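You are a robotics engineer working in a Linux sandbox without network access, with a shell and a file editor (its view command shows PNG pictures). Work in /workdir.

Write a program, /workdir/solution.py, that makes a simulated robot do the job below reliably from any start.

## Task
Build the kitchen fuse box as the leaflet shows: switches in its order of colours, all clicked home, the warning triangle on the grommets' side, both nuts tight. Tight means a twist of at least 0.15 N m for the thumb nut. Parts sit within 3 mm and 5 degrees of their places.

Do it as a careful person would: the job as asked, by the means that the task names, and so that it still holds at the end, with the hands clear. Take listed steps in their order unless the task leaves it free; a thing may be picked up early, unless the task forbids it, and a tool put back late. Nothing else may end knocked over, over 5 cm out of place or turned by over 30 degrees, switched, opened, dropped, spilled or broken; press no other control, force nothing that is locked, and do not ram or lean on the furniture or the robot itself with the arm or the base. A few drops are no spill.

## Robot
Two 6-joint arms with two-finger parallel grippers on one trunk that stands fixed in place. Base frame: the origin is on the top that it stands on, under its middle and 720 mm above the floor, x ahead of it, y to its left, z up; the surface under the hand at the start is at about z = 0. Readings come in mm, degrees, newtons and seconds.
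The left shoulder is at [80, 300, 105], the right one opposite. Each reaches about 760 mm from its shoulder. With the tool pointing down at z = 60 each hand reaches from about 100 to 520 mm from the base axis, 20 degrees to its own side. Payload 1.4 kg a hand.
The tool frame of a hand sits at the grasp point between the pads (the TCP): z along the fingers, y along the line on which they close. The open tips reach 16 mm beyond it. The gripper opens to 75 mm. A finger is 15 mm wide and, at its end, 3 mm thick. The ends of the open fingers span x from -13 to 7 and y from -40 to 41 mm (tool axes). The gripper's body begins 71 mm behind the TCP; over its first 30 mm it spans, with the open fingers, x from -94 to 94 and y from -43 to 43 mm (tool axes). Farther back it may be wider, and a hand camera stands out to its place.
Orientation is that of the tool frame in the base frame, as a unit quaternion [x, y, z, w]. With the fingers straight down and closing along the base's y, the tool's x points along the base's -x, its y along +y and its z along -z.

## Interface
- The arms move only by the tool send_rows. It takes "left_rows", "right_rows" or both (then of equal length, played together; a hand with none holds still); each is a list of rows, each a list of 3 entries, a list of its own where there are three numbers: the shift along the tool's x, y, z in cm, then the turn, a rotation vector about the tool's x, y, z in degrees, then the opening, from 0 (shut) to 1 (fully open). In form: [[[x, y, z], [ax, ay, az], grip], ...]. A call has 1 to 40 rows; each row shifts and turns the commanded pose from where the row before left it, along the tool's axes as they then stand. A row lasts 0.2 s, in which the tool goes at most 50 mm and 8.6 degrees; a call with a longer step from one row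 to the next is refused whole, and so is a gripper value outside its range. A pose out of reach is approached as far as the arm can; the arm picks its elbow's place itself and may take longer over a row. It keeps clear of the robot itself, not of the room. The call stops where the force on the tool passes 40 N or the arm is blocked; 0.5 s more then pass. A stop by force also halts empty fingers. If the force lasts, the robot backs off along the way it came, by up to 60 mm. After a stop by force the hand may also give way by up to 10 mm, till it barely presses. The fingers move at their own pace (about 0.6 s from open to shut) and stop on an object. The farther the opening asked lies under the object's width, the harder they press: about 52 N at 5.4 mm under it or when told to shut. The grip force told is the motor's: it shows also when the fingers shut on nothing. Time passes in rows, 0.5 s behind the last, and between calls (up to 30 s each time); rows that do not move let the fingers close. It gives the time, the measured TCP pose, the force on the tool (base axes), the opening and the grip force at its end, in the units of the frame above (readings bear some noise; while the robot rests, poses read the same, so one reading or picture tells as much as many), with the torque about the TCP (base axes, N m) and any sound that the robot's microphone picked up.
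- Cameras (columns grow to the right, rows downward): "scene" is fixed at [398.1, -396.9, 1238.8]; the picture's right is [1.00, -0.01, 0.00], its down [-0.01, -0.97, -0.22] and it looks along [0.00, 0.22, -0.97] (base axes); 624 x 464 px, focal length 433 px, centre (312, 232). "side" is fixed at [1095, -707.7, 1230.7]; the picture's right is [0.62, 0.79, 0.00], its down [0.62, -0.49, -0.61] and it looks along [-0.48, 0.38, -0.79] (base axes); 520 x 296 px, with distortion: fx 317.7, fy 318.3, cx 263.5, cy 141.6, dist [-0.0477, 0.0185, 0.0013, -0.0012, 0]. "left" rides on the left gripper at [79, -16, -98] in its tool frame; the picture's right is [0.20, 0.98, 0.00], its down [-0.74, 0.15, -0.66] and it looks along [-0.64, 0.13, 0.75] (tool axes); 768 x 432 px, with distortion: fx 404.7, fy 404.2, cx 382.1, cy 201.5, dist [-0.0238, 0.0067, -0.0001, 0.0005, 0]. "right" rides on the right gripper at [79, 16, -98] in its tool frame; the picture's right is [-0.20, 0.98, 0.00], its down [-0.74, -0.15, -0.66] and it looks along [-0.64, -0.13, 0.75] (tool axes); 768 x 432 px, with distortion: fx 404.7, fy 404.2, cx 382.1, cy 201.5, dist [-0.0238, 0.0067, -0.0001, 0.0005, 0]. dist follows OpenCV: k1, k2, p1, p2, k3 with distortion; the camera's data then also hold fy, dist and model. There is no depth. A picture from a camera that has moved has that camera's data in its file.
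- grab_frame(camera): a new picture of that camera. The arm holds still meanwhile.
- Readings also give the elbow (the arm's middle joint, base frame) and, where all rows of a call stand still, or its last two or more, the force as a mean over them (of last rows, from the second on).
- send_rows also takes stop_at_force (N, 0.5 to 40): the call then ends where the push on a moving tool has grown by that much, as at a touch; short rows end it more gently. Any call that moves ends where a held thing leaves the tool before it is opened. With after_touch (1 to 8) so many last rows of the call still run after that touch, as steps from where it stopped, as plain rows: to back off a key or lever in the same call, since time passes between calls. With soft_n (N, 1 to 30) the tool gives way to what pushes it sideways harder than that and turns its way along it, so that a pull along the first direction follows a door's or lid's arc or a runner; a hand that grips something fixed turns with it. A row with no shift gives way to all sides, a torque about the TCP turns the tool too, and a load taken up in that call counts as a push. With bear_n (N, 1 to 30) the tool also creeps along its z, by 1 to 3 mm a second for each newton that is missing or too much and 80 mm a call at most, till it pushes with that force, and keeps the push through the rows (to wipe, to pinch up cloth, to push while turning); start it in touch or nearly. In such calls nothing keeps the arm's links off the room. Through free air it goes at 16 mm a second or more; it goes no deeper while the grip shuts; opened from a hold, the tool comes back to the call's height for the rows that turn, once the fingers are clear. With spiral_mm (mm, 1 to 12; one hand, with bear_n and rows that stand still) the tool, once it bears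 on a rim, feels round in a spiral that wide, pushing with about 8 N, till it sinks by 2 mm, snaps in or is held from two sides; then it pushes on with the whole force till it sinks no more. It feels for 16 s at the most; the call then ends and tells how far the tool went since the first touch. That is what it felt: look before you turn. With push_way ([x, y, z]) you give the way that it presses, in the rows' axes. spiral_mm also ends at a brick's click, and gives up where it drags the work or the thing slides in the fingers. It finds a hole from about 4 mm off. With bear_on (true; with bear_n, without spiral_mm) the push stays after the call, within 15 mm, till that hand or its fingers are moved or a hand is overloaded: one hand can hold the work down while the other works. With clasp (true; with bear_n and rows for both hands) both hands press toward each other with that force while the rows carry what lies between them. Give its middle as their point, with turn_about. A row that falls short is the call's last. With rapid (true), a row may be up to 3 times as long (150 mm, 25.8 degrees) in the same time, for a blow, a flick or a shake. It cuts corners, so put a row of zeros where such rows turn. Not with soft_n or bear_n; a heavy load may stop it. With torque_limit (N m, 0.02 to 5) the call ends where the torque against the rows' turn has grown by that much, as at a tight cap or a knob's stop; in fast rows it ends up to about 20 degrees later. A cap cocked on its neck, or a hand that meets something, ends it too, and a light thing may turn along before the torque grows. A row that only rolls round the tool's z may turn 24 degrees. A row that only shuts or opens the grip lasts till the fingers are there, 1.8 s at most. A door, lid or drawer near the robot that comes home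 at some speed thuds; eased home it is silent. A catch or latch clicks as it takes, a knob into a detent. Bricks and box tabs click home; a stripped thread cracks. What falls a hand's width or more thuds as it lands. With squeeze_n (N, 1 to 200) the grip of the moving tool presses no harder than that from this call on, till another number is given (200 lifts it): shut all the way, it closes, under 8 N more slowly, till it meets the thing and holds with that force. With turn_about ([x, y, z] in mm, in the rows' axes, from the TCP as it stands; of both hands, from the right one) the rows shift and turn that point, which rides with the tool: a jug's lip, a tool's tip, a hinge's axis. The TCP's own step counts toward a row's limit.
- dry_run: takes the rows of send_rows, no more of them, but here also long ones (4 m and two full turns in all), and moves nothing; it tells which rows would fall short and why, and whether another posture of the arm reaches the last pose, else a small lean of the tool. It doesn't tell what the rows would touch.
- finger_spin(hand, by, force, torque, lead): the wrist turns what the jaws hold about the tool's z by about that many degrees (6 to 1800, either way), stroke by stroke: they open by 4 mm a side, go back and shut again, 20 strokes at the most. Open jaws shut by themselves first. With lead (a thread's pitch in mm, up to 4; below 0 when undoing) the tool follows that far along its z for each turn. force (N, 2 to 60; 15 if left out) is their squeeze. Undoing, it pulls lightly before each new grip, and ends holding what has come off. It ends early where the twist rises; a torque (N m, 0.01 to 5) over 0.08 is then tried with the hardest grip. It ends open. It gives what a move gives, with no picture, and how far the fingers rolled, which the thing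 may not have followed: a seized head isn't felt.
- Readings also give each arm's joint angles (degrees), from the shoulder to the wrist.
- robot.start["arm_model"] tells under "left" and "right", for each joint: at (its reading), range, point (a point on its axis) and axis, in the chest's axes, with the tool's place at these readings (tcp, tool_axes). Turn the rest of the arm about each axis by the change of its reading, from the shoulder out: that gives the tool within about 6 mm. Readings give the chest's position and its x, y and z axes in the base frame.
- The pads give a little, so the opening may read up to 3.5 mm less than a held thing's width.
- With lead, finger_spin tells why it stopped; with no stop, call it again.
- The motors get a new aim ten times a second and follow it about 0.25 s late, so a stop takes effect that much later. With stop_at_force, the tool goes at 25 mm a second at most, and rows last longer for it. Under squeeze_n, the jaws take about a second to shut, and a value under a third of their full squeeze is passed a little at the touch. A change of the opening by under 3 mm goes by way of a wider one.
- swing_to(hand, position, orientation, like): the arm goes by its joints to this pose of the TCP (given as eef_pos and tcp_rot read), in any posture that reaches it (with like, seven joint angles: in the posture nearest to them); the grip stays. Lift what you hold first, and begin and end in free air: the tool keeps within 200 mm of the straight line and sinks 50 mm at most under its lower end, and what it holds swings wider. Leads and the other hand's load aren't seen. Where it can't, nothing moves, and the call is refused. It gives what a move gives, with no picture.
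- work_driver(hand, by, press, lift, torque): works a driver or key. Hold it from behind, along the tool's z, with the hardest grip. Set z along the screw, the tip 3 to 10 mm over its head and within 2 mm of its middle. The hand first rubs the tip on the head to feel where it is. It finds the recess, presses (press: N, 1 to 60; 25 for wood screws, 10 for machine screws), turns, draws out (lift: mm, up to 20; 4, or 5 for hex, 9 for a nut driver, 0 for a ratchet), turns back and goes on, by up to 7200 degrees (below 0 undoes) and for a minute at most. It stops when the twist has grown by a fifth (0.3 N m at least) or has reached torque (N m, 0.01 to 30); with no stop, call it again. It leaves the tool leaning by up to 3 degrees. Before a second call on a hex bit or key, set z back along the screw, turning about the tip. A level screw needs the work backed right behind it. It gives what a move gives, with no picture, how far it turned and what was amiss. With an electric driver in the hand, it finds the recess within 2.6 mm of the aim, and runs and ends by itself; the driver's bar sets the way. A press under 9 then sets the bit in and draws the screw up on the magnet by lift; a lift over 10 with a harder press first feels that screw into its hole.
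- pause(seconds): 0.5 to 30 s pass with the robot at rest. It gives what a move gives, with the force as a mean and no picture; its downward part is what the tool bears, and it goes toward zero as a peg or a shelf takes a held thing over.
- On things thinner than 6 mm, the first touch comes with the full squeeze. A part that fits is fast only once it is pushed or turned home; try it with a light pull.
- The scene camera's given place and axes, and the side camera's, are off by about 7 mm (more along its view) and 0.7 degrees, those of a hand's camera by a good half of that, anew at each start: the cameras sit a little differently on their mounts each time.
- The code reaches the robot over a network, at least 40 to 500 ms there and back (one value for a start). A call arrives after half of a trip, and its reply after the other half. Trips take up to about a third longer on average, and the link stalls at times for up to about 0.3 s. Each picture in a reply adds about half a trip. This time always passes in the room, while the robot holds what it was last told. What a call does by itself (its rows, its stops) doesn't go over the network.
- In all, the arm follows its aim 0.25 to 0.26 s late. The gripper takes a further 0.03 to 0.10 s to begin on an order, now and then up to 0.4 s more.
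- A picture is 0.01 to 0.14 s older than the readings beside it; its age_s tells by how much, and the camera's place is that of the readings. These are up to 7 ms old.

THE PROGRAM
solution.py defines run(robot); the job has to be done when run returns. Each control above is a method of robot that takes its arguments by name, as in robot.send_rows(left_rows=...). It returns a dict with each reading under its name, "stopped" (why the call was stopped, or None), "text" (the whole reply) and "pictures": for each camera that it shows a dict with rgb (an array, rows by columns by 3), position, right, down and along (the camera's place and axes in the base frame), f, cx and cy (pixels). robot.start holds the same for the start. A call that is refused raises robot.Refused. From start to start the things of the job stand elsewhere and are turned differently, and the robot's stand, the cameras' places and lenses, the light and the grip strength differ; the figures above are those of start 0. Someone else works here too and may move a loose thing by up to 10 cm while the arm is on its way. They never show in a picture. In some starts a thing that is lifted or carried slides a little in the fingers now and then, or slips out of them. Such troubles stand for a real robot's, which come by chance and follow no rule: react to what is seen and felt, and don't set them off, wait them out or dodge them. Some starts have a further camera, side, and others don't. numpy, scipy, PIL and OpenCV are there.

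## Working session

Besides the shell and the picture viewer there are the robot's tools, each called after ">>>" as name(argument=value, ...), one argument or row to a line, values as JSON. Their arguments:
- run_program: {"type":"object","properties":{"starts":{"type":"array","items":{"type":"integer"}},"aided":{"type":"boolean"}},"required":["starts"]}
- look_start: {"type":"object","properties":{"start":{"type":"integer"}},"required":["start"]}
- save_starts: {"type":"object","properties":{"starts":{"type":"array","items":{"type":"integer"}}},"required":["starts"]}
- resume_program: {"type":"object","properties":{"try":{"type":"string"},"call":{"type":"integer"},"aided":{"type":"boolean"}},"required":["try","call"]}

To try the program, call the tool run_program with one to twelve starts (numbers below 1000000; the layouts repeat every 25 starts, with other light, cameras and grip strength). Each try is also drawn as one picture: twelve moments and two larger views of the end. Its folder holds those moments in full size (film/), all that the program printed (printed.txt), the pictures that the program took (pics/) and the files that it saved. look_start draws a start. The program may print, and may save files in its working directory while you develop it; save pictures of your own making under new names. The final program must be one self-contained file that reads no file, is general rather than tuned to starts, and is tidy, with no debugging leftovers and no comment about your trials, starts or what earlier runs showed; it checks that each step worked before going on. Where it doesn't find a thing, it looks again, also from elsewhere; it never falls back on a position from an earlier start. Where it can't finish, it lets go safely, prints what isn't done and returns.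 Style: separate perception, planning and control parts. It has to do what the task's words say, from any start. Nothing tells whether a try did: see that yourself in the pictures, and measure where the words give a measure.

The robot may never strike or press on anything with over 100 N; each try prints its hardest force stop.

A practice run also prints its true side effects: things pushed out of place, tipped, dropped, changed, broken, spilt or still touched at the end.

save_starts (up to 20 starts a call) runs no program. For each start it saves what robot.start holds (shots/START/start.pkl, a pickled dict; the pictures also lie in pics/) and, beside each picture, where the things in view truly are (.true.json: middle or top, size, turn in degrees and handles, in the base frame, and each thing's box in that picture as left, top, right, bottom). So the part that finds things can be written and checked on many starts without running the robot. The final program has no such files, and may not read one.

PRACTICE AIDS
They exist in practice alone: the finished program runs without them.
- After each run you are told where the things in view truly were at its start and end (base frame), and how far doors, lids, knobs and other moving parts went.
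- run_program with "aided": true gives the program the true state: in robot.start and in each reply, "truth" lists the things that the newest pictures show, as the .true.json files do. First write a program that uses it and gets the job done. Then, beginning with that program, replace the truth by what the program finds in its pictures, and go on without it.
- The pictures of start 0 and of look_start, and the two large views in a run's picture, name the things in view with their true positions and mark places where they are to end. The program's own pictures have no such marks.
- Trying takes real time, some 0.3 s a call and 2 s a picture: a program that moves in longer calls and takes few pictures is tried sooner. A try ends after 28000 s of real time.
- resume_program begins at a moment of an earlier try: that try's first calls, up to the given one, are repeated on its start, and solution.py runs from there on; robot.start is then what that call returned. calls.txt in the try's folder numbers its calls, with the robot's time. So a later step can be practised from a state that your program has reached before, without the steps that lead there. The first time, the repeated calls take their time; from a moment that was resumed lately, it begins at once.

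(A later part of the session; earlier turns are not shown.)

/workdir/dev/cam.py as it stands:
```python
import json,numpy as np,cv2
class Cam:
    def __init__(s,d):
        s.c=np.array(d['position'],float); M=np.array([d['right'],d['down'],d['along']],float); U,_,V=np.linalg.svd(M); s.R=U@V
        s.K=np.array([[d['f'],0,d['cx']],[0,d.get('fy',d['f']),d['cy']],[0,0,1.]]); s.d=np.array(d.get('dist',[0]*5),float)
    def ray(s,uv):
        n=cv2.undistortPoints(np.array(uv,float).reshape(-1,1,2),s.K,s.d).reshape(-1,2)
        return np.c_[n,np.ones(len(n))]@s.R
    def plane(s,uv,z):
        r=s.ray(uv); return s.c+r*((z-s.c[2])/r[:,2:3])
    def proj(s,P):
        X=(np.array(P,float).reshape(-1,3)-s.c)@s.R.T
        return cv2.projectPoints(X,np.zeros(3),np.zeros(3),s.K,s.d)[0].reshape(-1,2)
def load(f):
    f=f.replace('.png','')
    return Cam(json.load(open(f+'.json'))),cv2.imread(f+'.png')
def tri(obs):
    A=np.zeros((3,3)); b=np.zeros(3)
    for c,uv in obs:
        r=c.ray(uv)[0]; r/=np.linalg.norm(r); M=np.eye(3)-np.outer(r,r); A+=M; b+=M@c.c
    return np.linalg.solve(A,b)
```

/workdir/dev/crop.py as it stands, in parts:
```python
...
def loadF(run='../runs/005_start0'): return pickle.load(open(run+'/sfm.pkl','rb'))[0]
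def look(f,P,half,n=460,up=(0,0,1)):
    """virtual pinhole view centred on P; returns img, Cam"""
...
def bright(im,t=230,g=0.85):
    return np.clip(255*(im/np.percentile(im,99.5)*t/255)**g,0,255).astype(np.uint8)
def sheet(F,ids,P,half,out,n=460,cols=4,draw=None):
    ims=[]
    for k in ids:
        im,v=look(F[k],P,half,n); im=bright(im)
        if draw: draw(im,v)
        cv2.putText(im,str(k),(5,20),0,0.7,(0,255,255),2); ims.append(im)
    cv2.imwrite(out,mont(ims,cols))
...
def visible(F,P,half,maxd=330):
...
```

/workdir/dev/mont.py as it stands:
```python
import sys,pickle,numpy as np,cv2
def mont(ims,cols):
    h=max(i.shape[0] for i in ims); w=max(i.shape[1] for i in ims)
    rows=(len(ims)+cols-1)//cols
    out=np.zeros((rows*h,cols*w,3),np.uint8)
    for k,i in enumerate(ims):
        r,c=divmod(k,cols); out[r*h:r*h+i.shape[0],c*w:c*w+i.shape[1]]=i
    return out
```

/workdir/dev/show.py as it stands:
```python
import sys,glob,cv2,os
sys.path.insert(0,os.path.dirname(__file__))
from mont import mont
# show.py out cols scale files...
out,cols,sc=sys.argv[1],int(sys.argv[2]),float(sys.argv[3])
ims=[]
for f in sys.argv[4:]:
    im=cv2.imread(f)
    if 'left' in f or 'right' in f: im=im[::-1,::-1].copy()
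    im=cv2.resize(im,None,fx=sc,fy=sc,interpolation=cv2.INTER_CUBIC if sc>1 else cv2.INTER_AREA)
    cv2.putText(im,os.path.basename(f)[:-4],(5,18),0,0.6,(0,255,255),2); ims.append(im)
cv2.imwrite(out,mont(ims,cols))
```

```bash
cd /workdir && ps aux | grep python | head; ls -la runs/006_start0 | head; cat dev/sfm.py dev/sfm2.py dev/fitkin.py
```

```text
agent     1764  0.0  0.0   4320  2652 ?        S    17:48   0:00 grep python
total 38556
drwxr-xr-x 4 agent agent     4096 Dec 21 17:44 .
drwxr-xr-x 6 agent agent     4096 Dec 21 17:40 ..
-rw-r--r-- 1 agent agent     5150 Jan  1  1970 calls.txt
drwxr-xr-x 2 agent agent     4096 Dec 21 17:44 film
-rw-r--r-- 1 agent agent  1472283 Jan  1  1970 film.png
-rw-r--r-- 1 agent agent 37963291 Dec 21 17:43 log.pkl
drwxr-xr-x 2 agent agent     4096 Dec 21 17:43 pics
-rw-r--r-- 1 agent agent     5968 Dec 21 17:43 printed.txt
-rw-r--r-- 1 agent agent     7185 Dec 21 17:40 solution.py
import sys,pickle,numpy as np,cv2,itertools,scipy.sparse as sp,scipy.sparse.linalg as sla
sys.path.insert(0,'/workdir/dev')
from cam import *
from scipy.spatial.transform import Rotation as Rot
def frames(logf):
    L=pickle.load(open(logf,'rb')); F=[]; last=L[0][2]
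    for i,(n,k,o,t) in enumerate(L):
        if 'left_eef_pos' in o: last=o
        for h,p in o.get('pictures',{}).items():
            if h in('left','right'):
                F.append(dict(h=h,cam=Cam(p),rgb=p['rgb'],rd={a:b for a,b in last.items() if a not in('pictures','truth')},i=i))
    return F
def gmask(F,h):
    S=np.array([f['rgb'].max(2) for f in F if f['h']==h])
    m=(np.percentile(S,85,axis=0)<np.percentile(S,50)*0.95).astype(np.uint8)
    m=cv2.morphologyEx(m,cv2.MORPH_CLOSE,np.ones((25,25)))
    return cv2.dilate(m,np.ones((13,13)))==0
def ortho(f,mask,res=0.6,z=0,maxd=430):
    c=f['cam']; n=int(2*380/res)
    d=c.R[2].copy(); d[2]=0; d/=np.linalg.norm(d); o=c.c[:2]+d[:2]*150-380
    g=np.arange(n)*res; X,Y=np.meshgrid(o[0]+g,o[1]+g); P=np.stack([X,Y,0*X+z],-1)
    Q=(P-c.c)@c.R.T; zc=np.maximum(Q[...,2],1); x=Q[...,0]/zc; y=Q[...,1]/zc; r2=np.minimum(x*x+y*y,3)
    k=1+c.d[0]*r2+c.d[1]*r2*r2
    u=((x*k+2*c.d[2]*x*y+c.d[3]*(r2+2*x*x))*c.K[0,0]+c.K[0,2]).astype(np.float32); v=((y*k+c.d[2]*(r2+2*y*y)+2*c.d[3]*x*y)*c.K[1,1]+c.K[1,2]).astype(np.float32)
    im=cv2.remap(f['rgb'],u,v,cv2.INTER_CUBIC)
    m=cv2.remap(mask.astype(np.uint8),u,v,cv2.INTER_NEAREST)*(np.linalg.norm(Q,axis=2)<maxd)*(Q[...,2]>10)
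    return im,m.astype(np.uint8),o
def wood(im):
    f=cv2.GaussianBlur(im,(0,0),3).astype(float)+1
    rg=f[...,0]/f[...,1]; bg=f[...,2]/f[...,1]
    w=((rg>1.12)&(rg<1.6)&(bg<0.88)&(bg>0.5)&(f[...,1]>30)).astype(np.uint8)
    w=cv2.morphologyEx(w,cv2.MORPH_CLOSE,np.ones((15,15)))
    return cv2.erode(w,np.ones((17,17)))
def feats(F):
    M={h:gmask(F,h) for h in {f['h'] for f in F}}
    sift=cv2.SIFT_create(1500,contrastThreshold=0.008)
    for f in F:
        f['mask']=M[f['h']]
        im,m,o=ortho(f,f['mask']); g=cv2.cvtColor(im,cv2.COLOR_RGB2GRAY).astype(np.float32)
        g=np.clip(128*cv2.GaussianBlur(g,(0,0),0.7)/(cv2.GaussianBlur(g,(0,0),15)+3),0,255).astype(np.uint8)
        m=cv2.erode(m,np.ones((11,11)))*wood(im)
        kp=sift.detect(g,m); seen=set(); k2=[]
        for k in kp:
            if k.pt not in seen: seen.add(k.pt); k.angle=0; k2.append(k)
        kp,de=sift.compute(g,k2)
        xy=np.array([k.pt for k in kp]).reshape(-1,2)*0.6+o
        f['pxy']=xy; f['pde']=de; f['puv']=f['cam'].proj(np.c_[xy,0*xy[:,0]]) if len(xy) else xy
        s2=cv2.SIFT_create(1500,contrastThreshold=0.02)
        w=cv2.dilate(wood(f['rgb']),np.ones((5,5)))
        kp,de=s2.detectAndCompute(cv2.cvtColor(f['rgb'],cv2.COLOR_RGB2GRAY),(f['mask']&(w==0)).astype(np.uint8))
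        f['uv']=np.array([k.pt for k in kp]).reshape(-1,2); f['de']=de
def match(F):
    P=[];G=[]
    for i,j in itertools.combinations(range(len(F)),2):
        a,b=F[i],F[j]
        if np.linalg.norm(a['cam'].c-b['cam'].c)>500: continue
        if len(a['pxy'])>10 and len(b['pxy'])>10:
            D=(a['pde']**2).sum(1)[:,None]+(b['pde']**2).sum(1)[None]-2*a['pde']@b['pde'].T
            near=np.abs(a['pxy'][:,None]-b['pxy'][None]).max(2)<60
            D=np.where(near,D,1e9); k=np.argpartition(D,1,axis=1)[:,:2]; r=np.arange(len(D))
            ok=(D[r,k[:,0]]<0.65*D[r,k[:,1]])&(D[r,k[:,0]]<280**2)&(D.argmin(0)[k[:,0]]==r)
            if ok.sum()>=10:
                H,inl=cv2.findHomography(a['pxy'][ok],b['pxy'][k[ok,0]],cv2.RANSAC,0.9)
                if H is not None and inl.sum()>=12:
                    inl=inl.ravel()>0; P+=[((i,x),(j,y)) for x,y in zip(r[ok][inl],k[ok,0][inl])]
        if len(a['uv'])>10 and len(b['uv'])>10 and a['cam'].R[2]@b['cam'].R[2]>0.6:
            D=(a['de']**2).sum(1)[:,None]+(b['de']**2).sum(1)[None]-2*a['de']@b['de'].T
            k=np.argpartition(D,1,axis=1)[:,:2]; r=np.arange(len(D))
            ok=(D[r,k[:,0]]<0.5*D[r,k[:,1]])&(D.argmin(0)[k[:,0]]==r)
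            if ok.sum()>=15 and np.linalg.norm(a['cam'].c-b['cam'].c)>30:
                n=lambda f,uv:cv2.undistortPoints(uv.reshape(-1,1,2),f['cam'].K,f['cam'].d).reshape(-1,2)
                E,inl=cv2.findEssentialMat(n(a,a['uv'][ok]),n(b,b['uv'][k[ok,0]]),np.eye(3),cv2.RANSAC,0.999,0.8/400)
                if E is not None and inl.sum()>=15:
                    inl=inl.ravel()>0; G+=[((i,x),(j,y)) for x,y in zip(r[ok][inl],k[ok,0][inl])]
    return P,G
def tracks(M):
    par={}
    def fd(x):
        while par.setdefault(x,x)!=x: par[x]=par[par[x]]; x=par[x]
        return x
    for a,b in M: par[fd(a)]=fd(b)
    T={}
    for x in list(par): T.setdefault(fd(x),[]).append(x)
    return [t for t in T.values() if len({i for i,_ in t})==len(t)]
def skew(v):
    S=np.zeros(v.shape[:-1]+(3,3)); S[...,0,1]=-v[...,2];S[...,0,2]=v[...,1];S[...,1,0]=v[...,2];S[...,1,2]=-v[...,0];S[...,2,0]=-v[...,1];S[...,2,1]=v[...,0]; return S
def ba(F,P,G):
    X=[];pl=[];ci=[];pi=[];uv=[]
    for planar,T in((1,tracks(P)),(0,tracks(G))):
        for t in T:
            if planar: x=np.r_[np.mean([F[i]['pxy'][k] for i,k in t],0),0]
            else:
                x=tri([(F[i]['cam'],F[i]['uv'][k]) for i,k in t])
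                if not(-40<x[2]<220) or max(np.abs(F[i]['cam'].proj(x)[0]-F[i]['uv'][k]).max() for i,k in t)>40 or min((x-F[i]['cam'].c)@F[i]['cam'].R[2] for i,k in t)<70: continue
            for i,k in t:
                c=F[i]['cam']; ci.append(i);pi.append(len(X)); uv.append(cv2.undistortPoints(np.array(F[i]['puv' if planar else 'uv'][k],float).reshape(1,1,2),c.K,c.d).ravel())
            X.append(x);pl.append(planar)
    X=np.array(X);pl=np.array(pl);ci=np.array(ci);pi=np.array(pi);uv=np.array(uv); n=len(F)
    C=np.array([f['cam'].c for f in F]);R=np.array([f['cam'].R for f in F]);C0=C.copy();R0=R.copy();X0=X.copy()
    for it in range(30):
        d=X[pi]-C[ci]; q=np.einsum('nij,nj->ni',R[ci],d); r=(q[:,:2]/q[:,2:]-uv)*404
        e=np.linalg.norm(r,axis=1); sc=max(0.5,20*0.7**it); w=1/(1+(e/sc)**2)**0.5/0.5
        if it>15: w*=e<3
        A=np.zeros((len(q),2,3));A[:,0,0]=A[:,1,1]=1/q[:,2];A[:,:,2]=-q[:,:2]/q[:,2:]**2;A*=404*w[:,None,None]
        JX=A@R[ci]; J=np.concatenate([-JX,JX@skew(d),JX],2)
        cols=np.concatenate([6*ci[:,None]+np.arange(6),6*n+3*pi[:,None]+np.arange(3)],1)
        Js=sp.csr_matrix((J.ravel(),(np.repeat(np.arange(2*len(q)),9),np.repeat(cols,2,0).ravel())),shape=(2*len(q),6*n+3*len(X)))
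        dr=Rot.from_matrix(R.transpose(0,2,1)@R0).as_rotvec()
        pw=np.r_[np.tile([1/15]*3+[1/0.08]*3,n),np.c_[np.full((len(X),2),1e-3),np.where(pl,10,1e-3)].ravel()]**2
        pr=np.r_[np.c_[C-C0,dr].ravel(),(X-X0).ravel()]
        H=(Js.T@Js+sp.diags(pw)).tocsc(); g=Js.T@(r*w[:,None]).ravel()+pw*pr
        m=6*n; B=H[:m,m:]; V=H[m:,m:].tobsr((3,3)); V.sort_indices(); V=sp.bsr_matrix((np.linalg.inv(V.data),V.indices,V.indptr),shape=V.shape)
        S=(H[:m,:m]-B@V@B.T).toarray(); dc=-np.linalg.solve(S,g[:m]-B@(V@g[m:])); dx=-V@(g[m:]+B.T@dc)
        dc=dc.reshape(-1,6); C+=dc[:,:3]; R=R@Rot.from_rotvec(-dc[:,3:]).as_matrix(); X+=dx.reshape(-1,3)
    print('pts',pl.sum(),len(pl),'med err',np.median(e),'inl',(e<1.5).mean())
    cov=np.sqrt(np.diag(np.linalg.inv(S))).reshape(-1,6)
    for i,f in enumerate(F):
        import copy
        f['true']=copy.deepcopy(f['cam']); f['true'].c=C[i]; f['true'].R=R[i]; f['n']=(((ci==i)&(e<1.5)&(pl[pi]>0)).sum(),((ci==i)&(e<1.5)&(pl[pi]==0)).sum()); f['sd']=cov[i]
    return X,pl
if __name__=='__main__':
    F=frames(sys.argv[1]+'/log.pkl'); feats(F); P,G=match(F); X,pl=ba(F,P,G)
    for f in F:
        for k in('pde','de'): f.pop(k)
    pickle.dump((F,X,pl),open(sys.argv[1]+'/sfm.pkl','wb'))
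    np.set_printoptions(precision=1,suppress=True,linewidth=200)
    for k,f in enumerate(F):
        h=f['h']; dR=f['true'].R.T@f['cam'].R; p=np.array(f['rd'][h+'_eef_pos']); pt=f['true'].c+dR@(p-f['cam'].c)
        print(k,h[0],[int(x) for x in f['n']],p,'dTCP',pt-p,'drot',Rot.from_matrix(dR).as_rotvec(degrees=True),np.delete(f['rd'][h+'_joint angles'],2).round(0))
from sfm import *
F=frames('../runs/005_start0/log.pkl')+[f for f in frames('../runs/006_start0/log.pkl')[2:] if f['rd'][f['h']+'_grip_width']>74]
feats(F); P,G=match(F); X,pl=ba(F,P,G)
for f in F:
    for k in('pde','de'): f.pop(k)
pickle.dump((F,X,pl),open('../runs/006_start0/sfm.pkl','wb'))
print([(k,int(f['n'][0]),int(f['n'][1])) for k,f in enumerate(F)][60:])
from lib import *
from cam import *
import sys
from scipy.optimize import least_squares
run=sys.argv[1]
F,X,pl=pickle.load(open(run+'/sfm.pkl','rb')); L=pickle.load(open(run+'/log.pkl','rb')); st=L[0][2]
np.set_printoptions(precision=2,suppress=True,linewidth=200)
def grav(K,q):
    p,R,pts,axs=K.chain(q)
    ms=[(1.0,(pts[1]+pts[2])/2,2),(0.9,(pts[2]+pts[3])/2,3),(0.4,pts[4],4),(0.4,pts[5],5),(0.8,p-R[:,2]*100,6)]
    return np.array([sum(m*9.81e-3*np.cross(c-pts[j],[0,0,-1])@axs[j] for m,c,k in ms if k>j) for j in range(6)])
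for h in('right','left'):
    K=Kin(st,h); D=[]
    for f in F:
        if f['h']!=h or sum(f['n'])<40: continue
        p=np.array(f['rd'][h+'_eef_pos']); R=Rot.from_quat(f['rd'][h+'_tcp_rot']).as_matrix()
        c0=Cam(st['pictures'][h]); p0=np.array(st[h+'_eef_pos']); R0=Rot.from_quat(st[h+'_tcp_rot']).as_matrix(); R=f['cam'].R.T@c0.R@R0; p1=f['cam'].c-R@R0.T@(c0.c-p0); cr=p1-p; p=p1
        q=K.ik(p,R,np.delete(f['rd'][h+'_joint angles'],2)); p,R,_,_=K.chain(q)
        tag=[l for l in L[:f['i']+1] if l[3] is not None and l[3][0]==h]
        e=np.zeros(6)
        if tag:
            qc=K.ik(tag[-1][3][1],tag[-1][3][2],q); e=qc-q
        D.append(dict(q=q,cp=R.T@(f['cam'].c-p),cR=R.T@f['cam'].R.T,f=f,g=grav(K,q),e=e,cr=cr))
    print(h,len(D),np.mean([d['cp'] for d in D],0),np.std([d['cp'] for d in D],0))
    for name,free in [('off',range(0,16)),('off+grav',range(0,19)),('off+grav+bl',range(0,25))]:
        free=list(free)
        def res(y,pr=True):
            x=np.zeros(25); x[free]=y; out=[]
            for d in D:
                dq=x[:6]+np.r_[0,x[16:19]*(d['g'][1:4]),0,0]+x[19:25]*np.clip(d['e']/0.3,-1,1)
                p,R,_,_=K.chain(d['q']+dq)
                c=p+R@(d['cp']+x[6:9]); Rc=R@Rot.from_rotvec(x[9:12],degrees=True).as_matrix()@d['cR']
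                t=d['f']['true']; G=Rz(x[14]); ct=G@t.c*(1+x[15]/100)+np.r_[x[12:14],0]
                out.append(np.r_[ct-c,3*Rot.from_matrix(G@t.R.T@Rc.T).as_rotvec(degrees=True)])
            if not pr: return np.array(out)
            return np.r_[np.ravel(out),x[:6]/3,x[6:9]/5,x[9:12]/0.5,x[12:16]/20,x[16:]/3]
        s=least_squares(res,np.zeros(len(free)),loss='soft_l1',f_scale=1)
        r=res(s.x,False); print(name,'rms',np.sqrt((r**2).mean(0))/[1,1,1,3,3,3],'\n  dq',s.x[:6],'cam',s.x[6:12],'G',s.x[12:16],s.x[16:])
    print(np.array([d['g'] for d in D]).mean(0),np.array([d['g'] for d in D]).std(0))
    for d,x in zip(D,r): print(d['f']['i'],[int(a) for a in d['f']['n']],x/[1,1,1,3,3,3],'lag',d['e'],'creep',d['cr'].round(1))
```

View /workdir/start0/pics/000_scene.png

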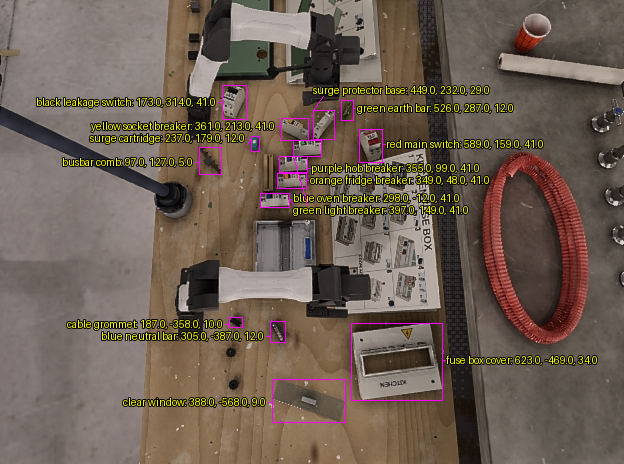

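```bash
cd /workdir && ls view runs/006_start0/pics | head -120; cat shots/0/pics/000_scene.true.json | head -c 2500
```

```text
runs/006_start0/pics:
000_left.json
000_left.png
000_right.json
000_right.png
000_scene.json
000_scene.png
000_side.json
000_side.png
004_right.json
004_right.png
180_right.json
180_right.png
182_right.json
182_right.png
184_right.json
184_right.png
187_right.json
187_right.png
189_right.json
189_right.png
191_right.json
191_right.png
193_right.json
193_right.png
195_right.json
195_right.png
198_right.json
198_right.png
200_right.json
200_right.png
203_right.json
203_right.png
205_right.json
205_right.png
207_right.json
207_right.png
210_right.json
210_right.png
212_right.json
212_right.png
214_right.json
214_right.png
217_right.json
217_right.png
219_right.json
219_right.png
221_right.json
221_right.png
223_right.json
223_right.png
227_scene.json
227_scene.png
228_side.json
228_side.png
230_scene.json
230_scene.png
231_side.json
231_side.png
264_left.json
264_left.png
266_left.json
266_left.png
268_left.json
268_left.png
273_left.json
273_left.png
275_left.json
275_left.png
277_left.json
277_left.png
279_left.json
279_left.png
281_left.json
281_left.png
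283_left.json
283_left.png
286_left.json
286_left.png

view:
a.png
b.png
c.png
s0.png
sc0.png
sc1.png
sc2.png
sc3.png
t1.png
t2.png
{"time_s": 0.0, "things": [{"name": "busbar comb", "centre": [97.0, 127.0, 5.0], "size": [106.0, 10.0, 26.0], "yaw": -54.0, "tilt": 90, "foot_top_z": [0.0, 10.0], "box": [199, 147, 221, 174]}, {"name": "cable grommet", "centre": [178.0, -248.0, 10.0], "size": [32.0, 13.0, 20.0], "yaw": 167.0, "tilt": 0, "foot_top_z": [0.0, 21.0]}, {"name": "cable grommet", "centre": [187.0, -358.0, 10.0], "size": [32.0, 13.0, 20.0], "yaw": -32.0, "tilt": 0, "foot_top_z": [0.0, 21.0], "box": [229, 317, 242, 327]}, {"name": "fuse box cover", "centre": [623.0, -469.0, 34.0], "size": [210.0, 170.0, 68.0], "yaw": -174.0, "tilt": 0, "foot_top_z": [0.0, 69.0], "box": [351, 323, 442, 400]}, {"name": "red main switch", "centre": [589.0, 159.0, 41.0], "size": [36.0, 82.0, 81.0], "yaw": 19.0, "tilt": 0, "foot_top_z": [0.0, 81.0], "box": [359, 129, 382, 162]}, {"name": "surge protector base", "centre": [449.0, 232.0, 29.0], "size": [18.0, 82.0, 58.0], "yaw": 143.0, "tilt": 0, "foot_top_z": [0.0, 58.0], "box": [313, 110, 334, 139]}, {"name": "black leakage switch", "centre": [173.0, 314.0, 41.0], "size": [36.0, 82.0, 81.0], "yaw": 157.0, "tilt": 0, "foot_top_z": [0.0, 81.0], "box": [222, 85, 246, 119]}, {"name": "purple hob breaker", "centre": [355.0, 99.0, 41.0], "size": [18.0, 82.0, 81.0], "yaw": -87.0, "tilt": 0, "foot_top_z": [0.0, 81.0], "box": [279, 156, 307, 172]}, {"name": "blue oven breaker", "centre": [298.0, -12.0, 41.0], "size": [18.0, 82.0, 81.0], "yaw": -87.0, "tilt": 0, "foot_top_z": [0.0, 81.0], "box": [260, 193, 289, 207]}, {"name": "yellow socket breaker", "centre": [361.0, 213.0, 41.0], "size": [18.0, 82.0, 81.0], "yaw": -119.0, "tilt": 0, "foot_top_z":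 [0.0, 81.0], "box": [281, 118, 308, 140]}, {"name": "orange fridge breaker", "centre": [349.0, 48.0, 41.0], "size": [18.0, 82.0, 81.0], "yaw": -86.0, "tilt": 0, "foot_top_z": [0.0, 81.0], "box": [277, 173, 306, 188]}, {"name": "green light breaker", "centre": [397.0, 149.0, 41.0], "size": [18.0, 82.0, 81.0], "yaw": -86.0, "tilt": 0, "foot_top_z": [0.0, 81.0], "box": [293, 140, 321, 156]}, {"name": "surge cartridge", "centre": [237.0, 179.0, 12.0], "size": [17.0, 38.0, 24.0], "yaw": 174.0, "tilt": 0, "foot_top_z": [0.0, 25.0], "box": [251, 136, 259, 151]}, {"name": "blue neutral bar", "centre": [305.0, -387.0, 12.0], "size": [60.0, 14.0, 23.0], "yaw": -61.0, "tilt": 0, "foot_top_z": [0.0, 23.0], "box": [270, 321, 285, 342]}, {"name": "green earth bar", "centre": [526.0, 287.0, 12.0], "size": [60.0, 14.0, 23.0], "yaw": 
```

```bash
cd /workdir && python3 dev/show.py view/a.png 3 0.85 runs/006_start0/pics/{180,182,184,187,189,191,193,195,198}_right.png && python3 dev/show.py view/b.png 3 0.85 runs/006_start0/pics/{200,203,205,207,210,212,214,217,219}_right.png; cat dev/sfm2.out
```

```text
(no output)
```

View /workdir/view/a.png

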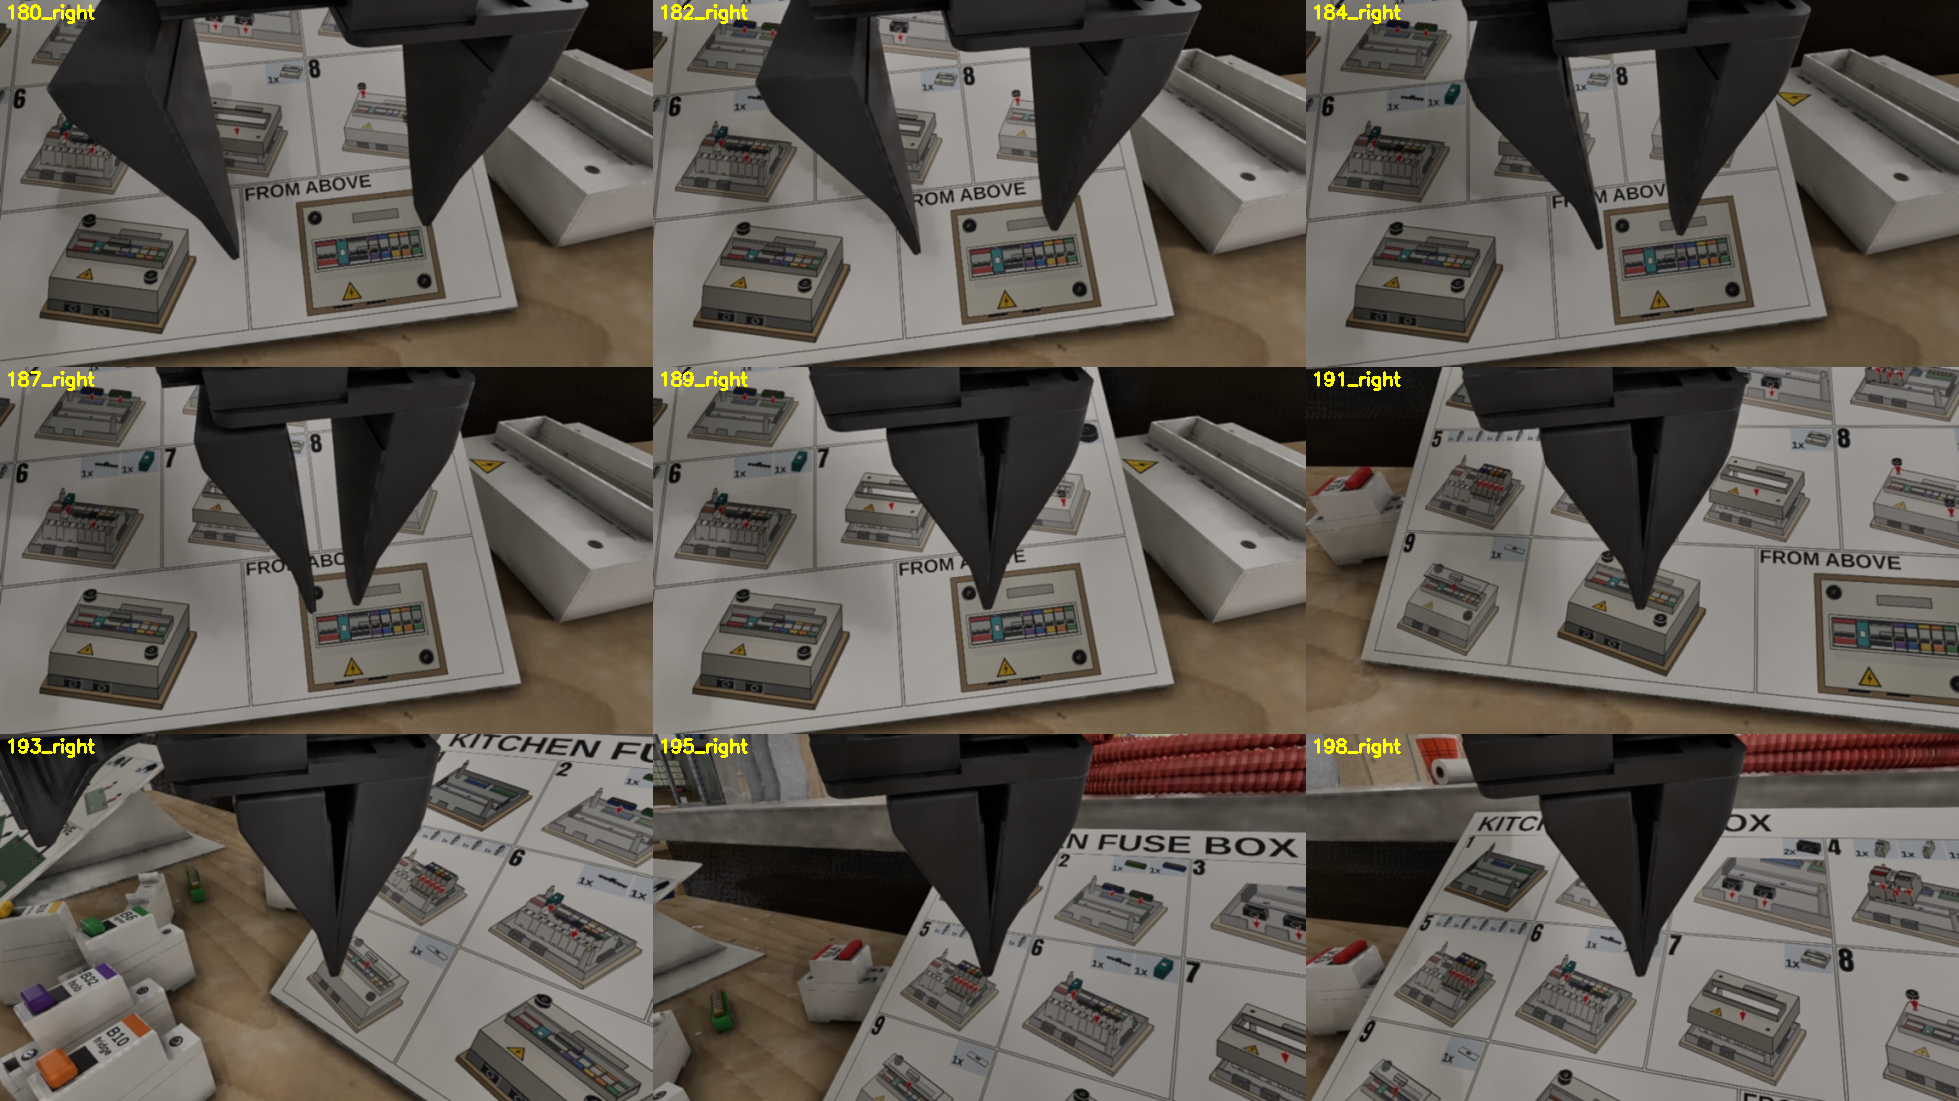

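View /workdir/view/b.png

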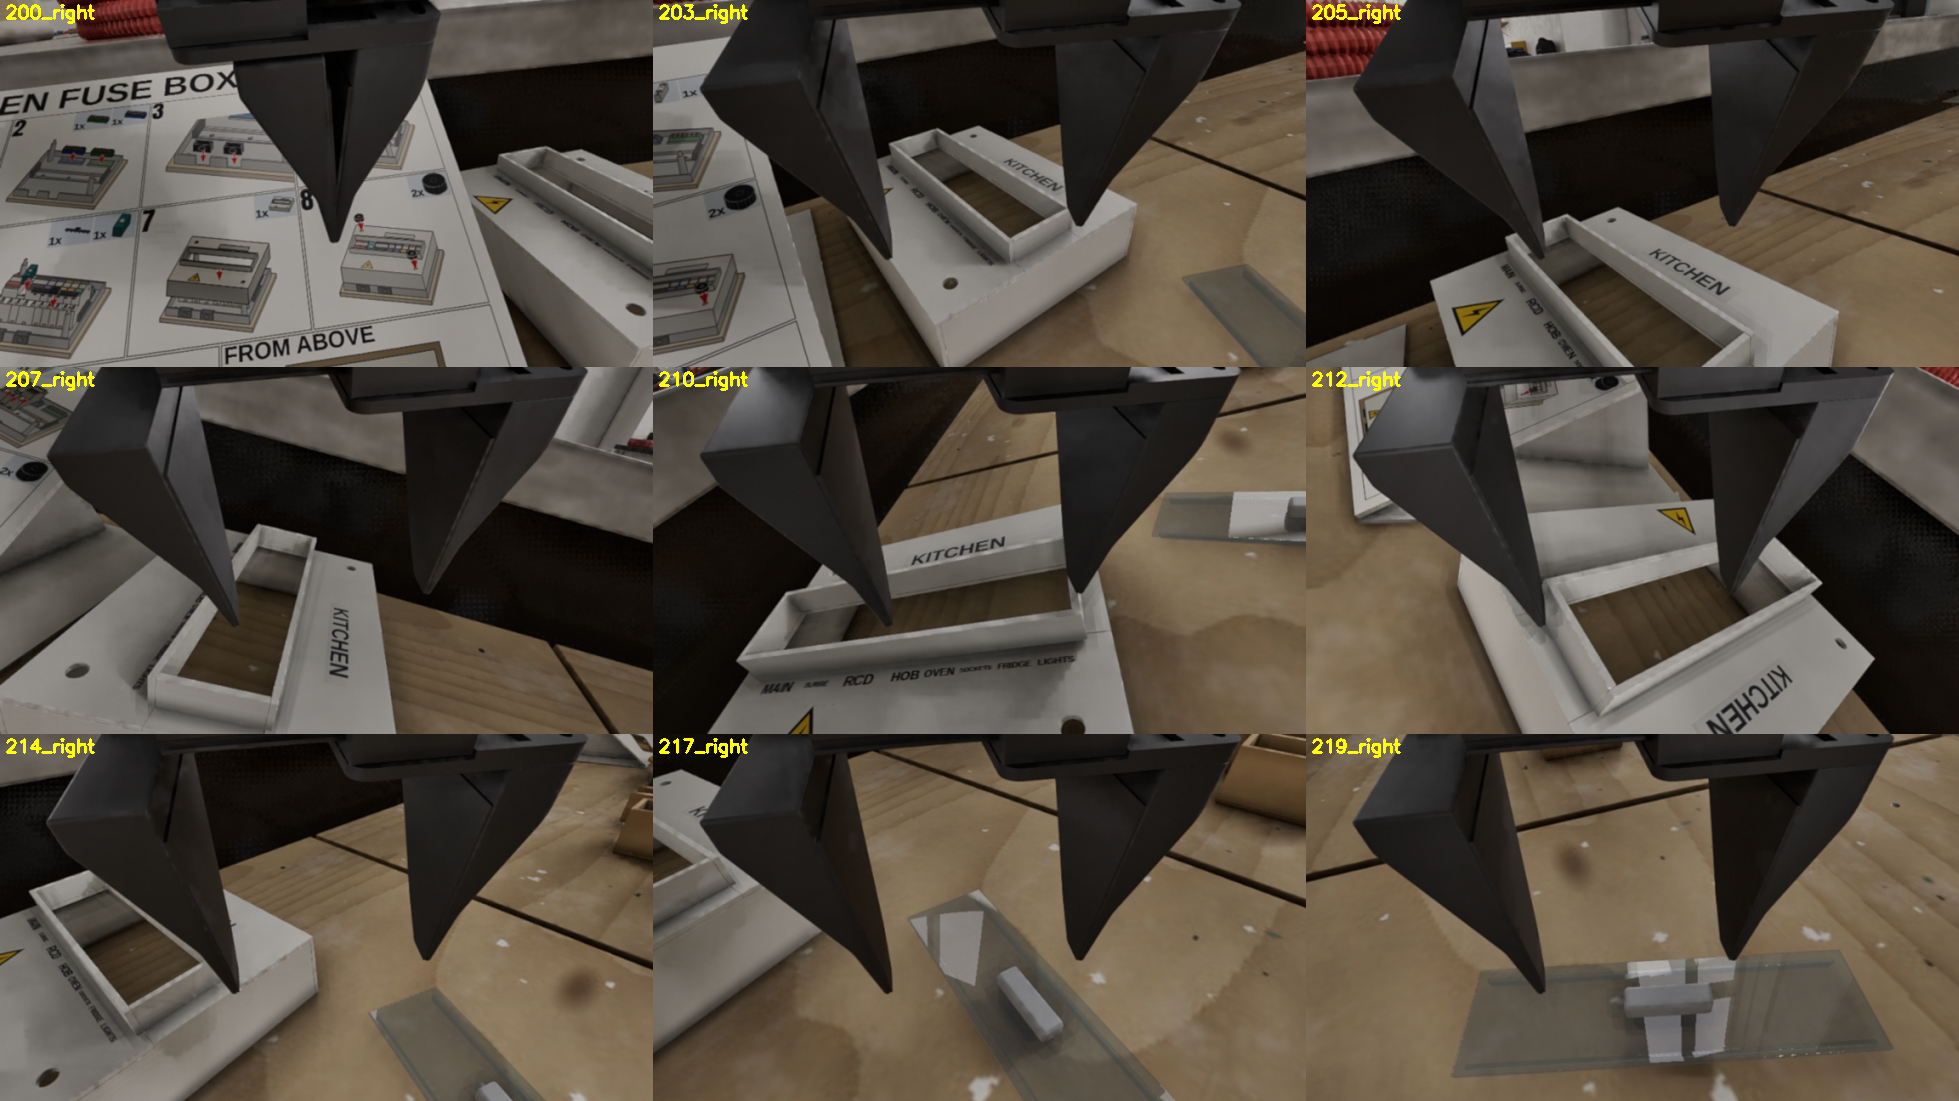

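```bash
cd /workdir && sleep 30; cat dev/sfm2.out; ls runs/006_start0; cd dev; python3 -c "
from crop import *
import os
F=loadF('../runs/006_start0' if os.path.exists('../runs/006_start0/sfm.pkl') else '../runs/005_start0')
print(len(F))
for n,P,h in [('box',(337,-180,25),60),('purple',(353,88,45),40),('surge',(447,221,30),40),('comb',(95,116,5),40),('bar',(303,-398,12),30),('grom',(176,-258,10),20),('cart',(235,168,12),20),('main',(587,148,40),40),('rcd',(171,303,40),40)]:
    print(n,visible(F,np.array(P),h))
"
```

```text
calls.txt
film
film.png
log.pkl
pics
printed.txt
solution.py
67
box [13, 14, 3, 4, 2, 5, 9, 6, 7, 51, 8, 50]
purple [49, 44, 36, 47, 43, 55, 42, 40, 17]
surge [39, 38, 37, 40, 46, 43, 45, 44, 36]
comb [58, 59, 57, 61, 60, 63, 62, 66, 65, 64]
bar [24, 23, 22, 25, 19, 18]
grom [20, 21, 15, 14]
cart [56, 55, 57, 61, 60, 52, 59, 62, 66, 65, 64, 47]
main [38, 37, 40]
rcd [53, 52, 54, 46]
```

```bash
cd /workdir/dev; python3 -c "
from crop import *
F=loadF('../runs/005_start0')
sheet(F,[13,14,3,4,2,5],(337,-180,25),135,'../view/a.png',n=640,cols=3)
"
```

```text
(no output)
```

View /workdir/view/a.png

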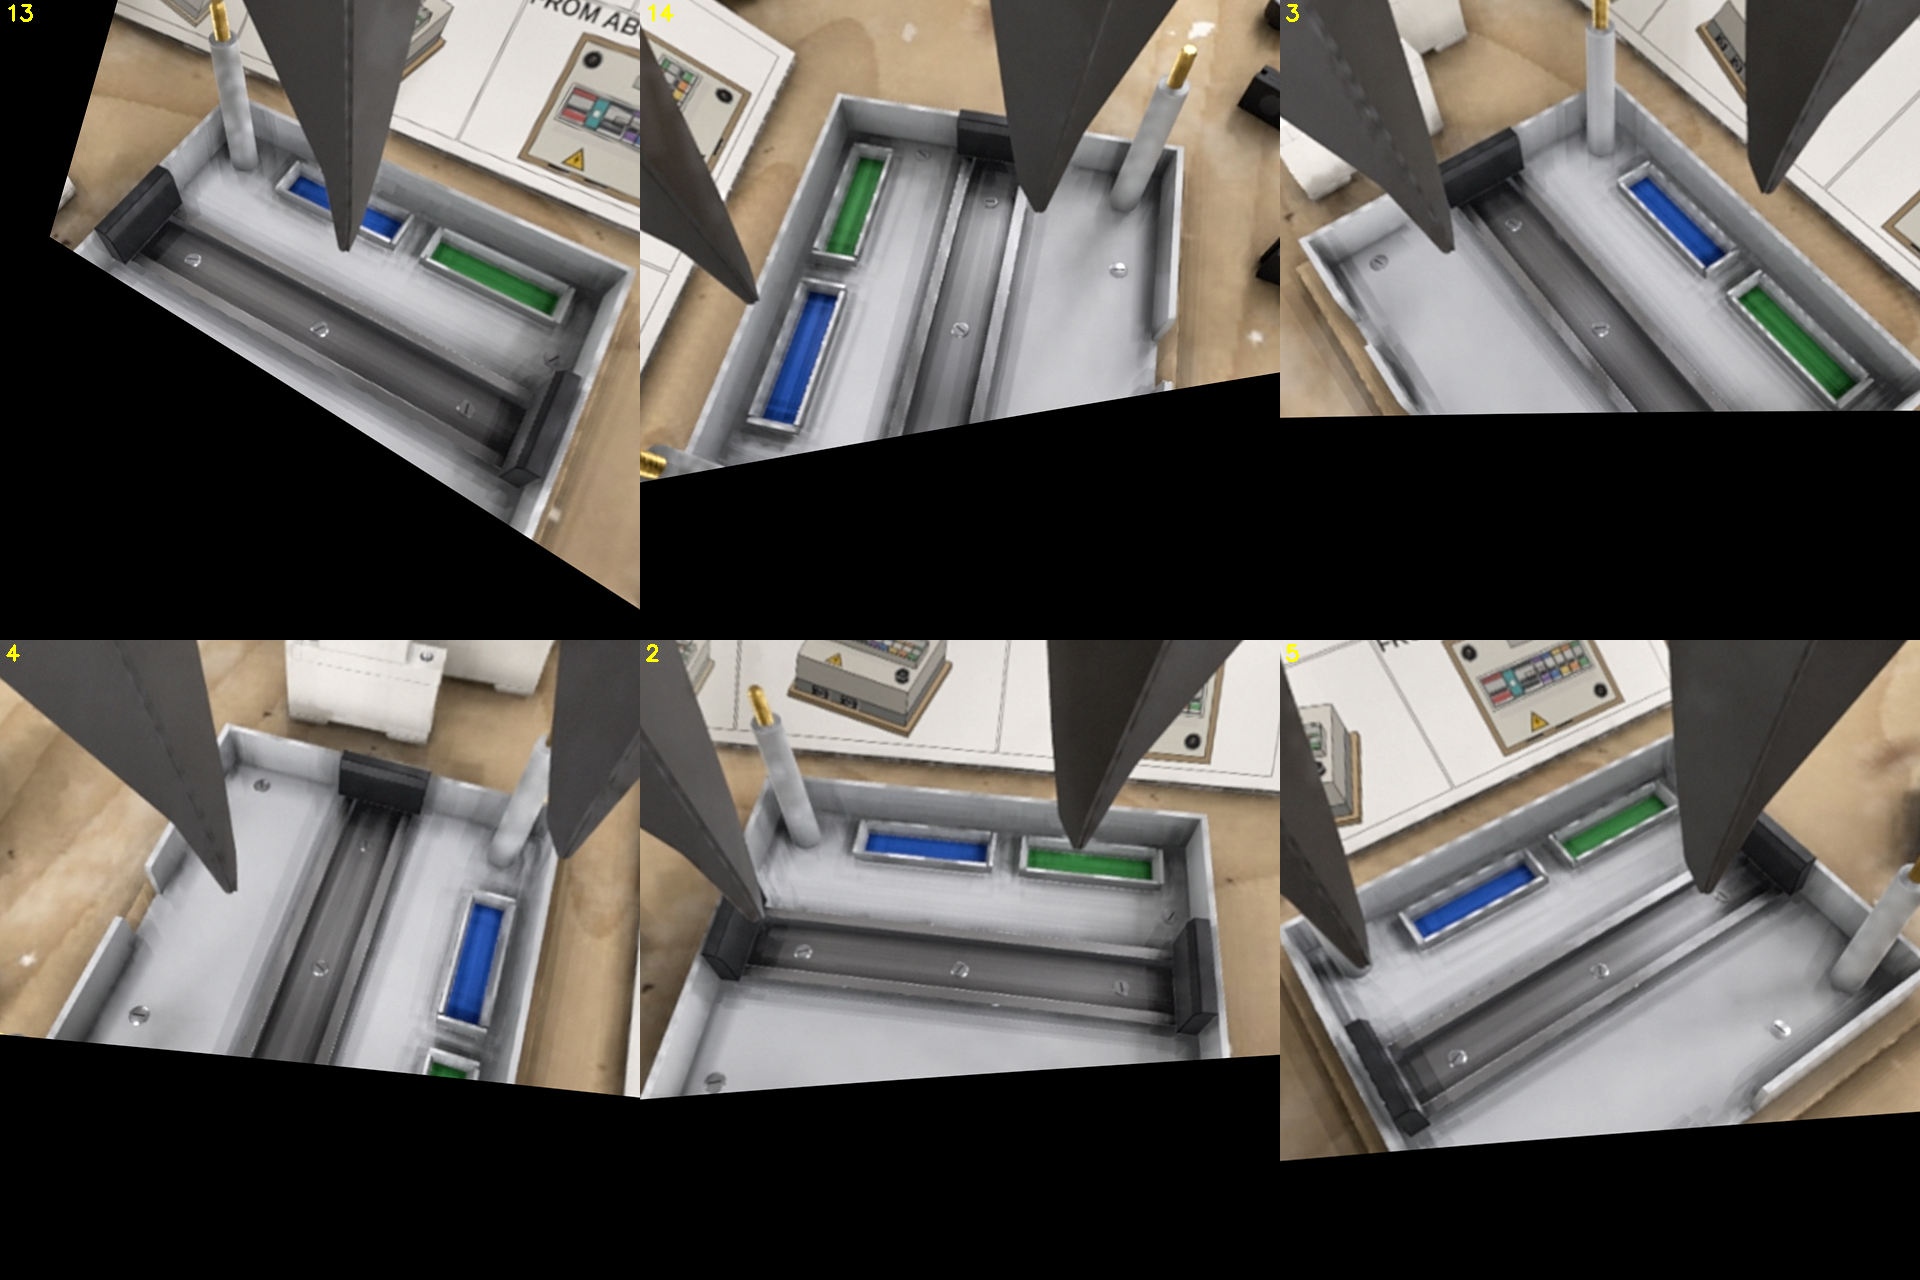

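```bash
cd /workdir/dev; cat sfm2.out; python3 -c "
from crop import *
F=loadF('../runs/005_start0')
L=[(49,(353,88,45),60),(44,(353,88,45),60),(36,(353,88,45),60),(39,(447,221,30),55),(38,(447,221,30),55),(40,(447,221,30),55),(53,(171,303,40),60),(52,(171,303,40),60),(58,(95,116,5),55),(59,(95,116,5),55),(61,(95,116,5),55),(56,(235,168,12),28),(24,(303,-398,12),36),(23,(303,-398,12),36),(20,(176,-258,10),22),(21,(176,-258,10),22)]
ims=[]
for k,P,h in L:
    im=bright(look(F[k],P,h,400)[0]); cv2.putText(im,str(k),(5,20),0,0.7,(0,255,255),2); ims.append(im)
cv2.imwrite('../view/a.png',mont(ims,4))
"
```

```text
pts 1303 3377 med err 0.16251753808832767 inl 0.9707133669733847
[(60, 243, 0), (61, 239, 0), (62, 63, 0), (63, 65, 0), (64, 159, 0), (65, 188, 0), (66, 182, 0), (67, 0, 137), (68, 0, 354), (69, 0, 40), (70, 0, 69), (71, 0, 60), (72, 0, 11), (73, 0, 58), (74, 28, 14), (75, 89, 0), (76, 79, 0), (77, 39, 0), (78, 70, 0), (79, 14, 56), (80, 0, 35), (81, 14, 0), (82, 8, 36), (83, 0, 65), (84, 21, 24)]
```

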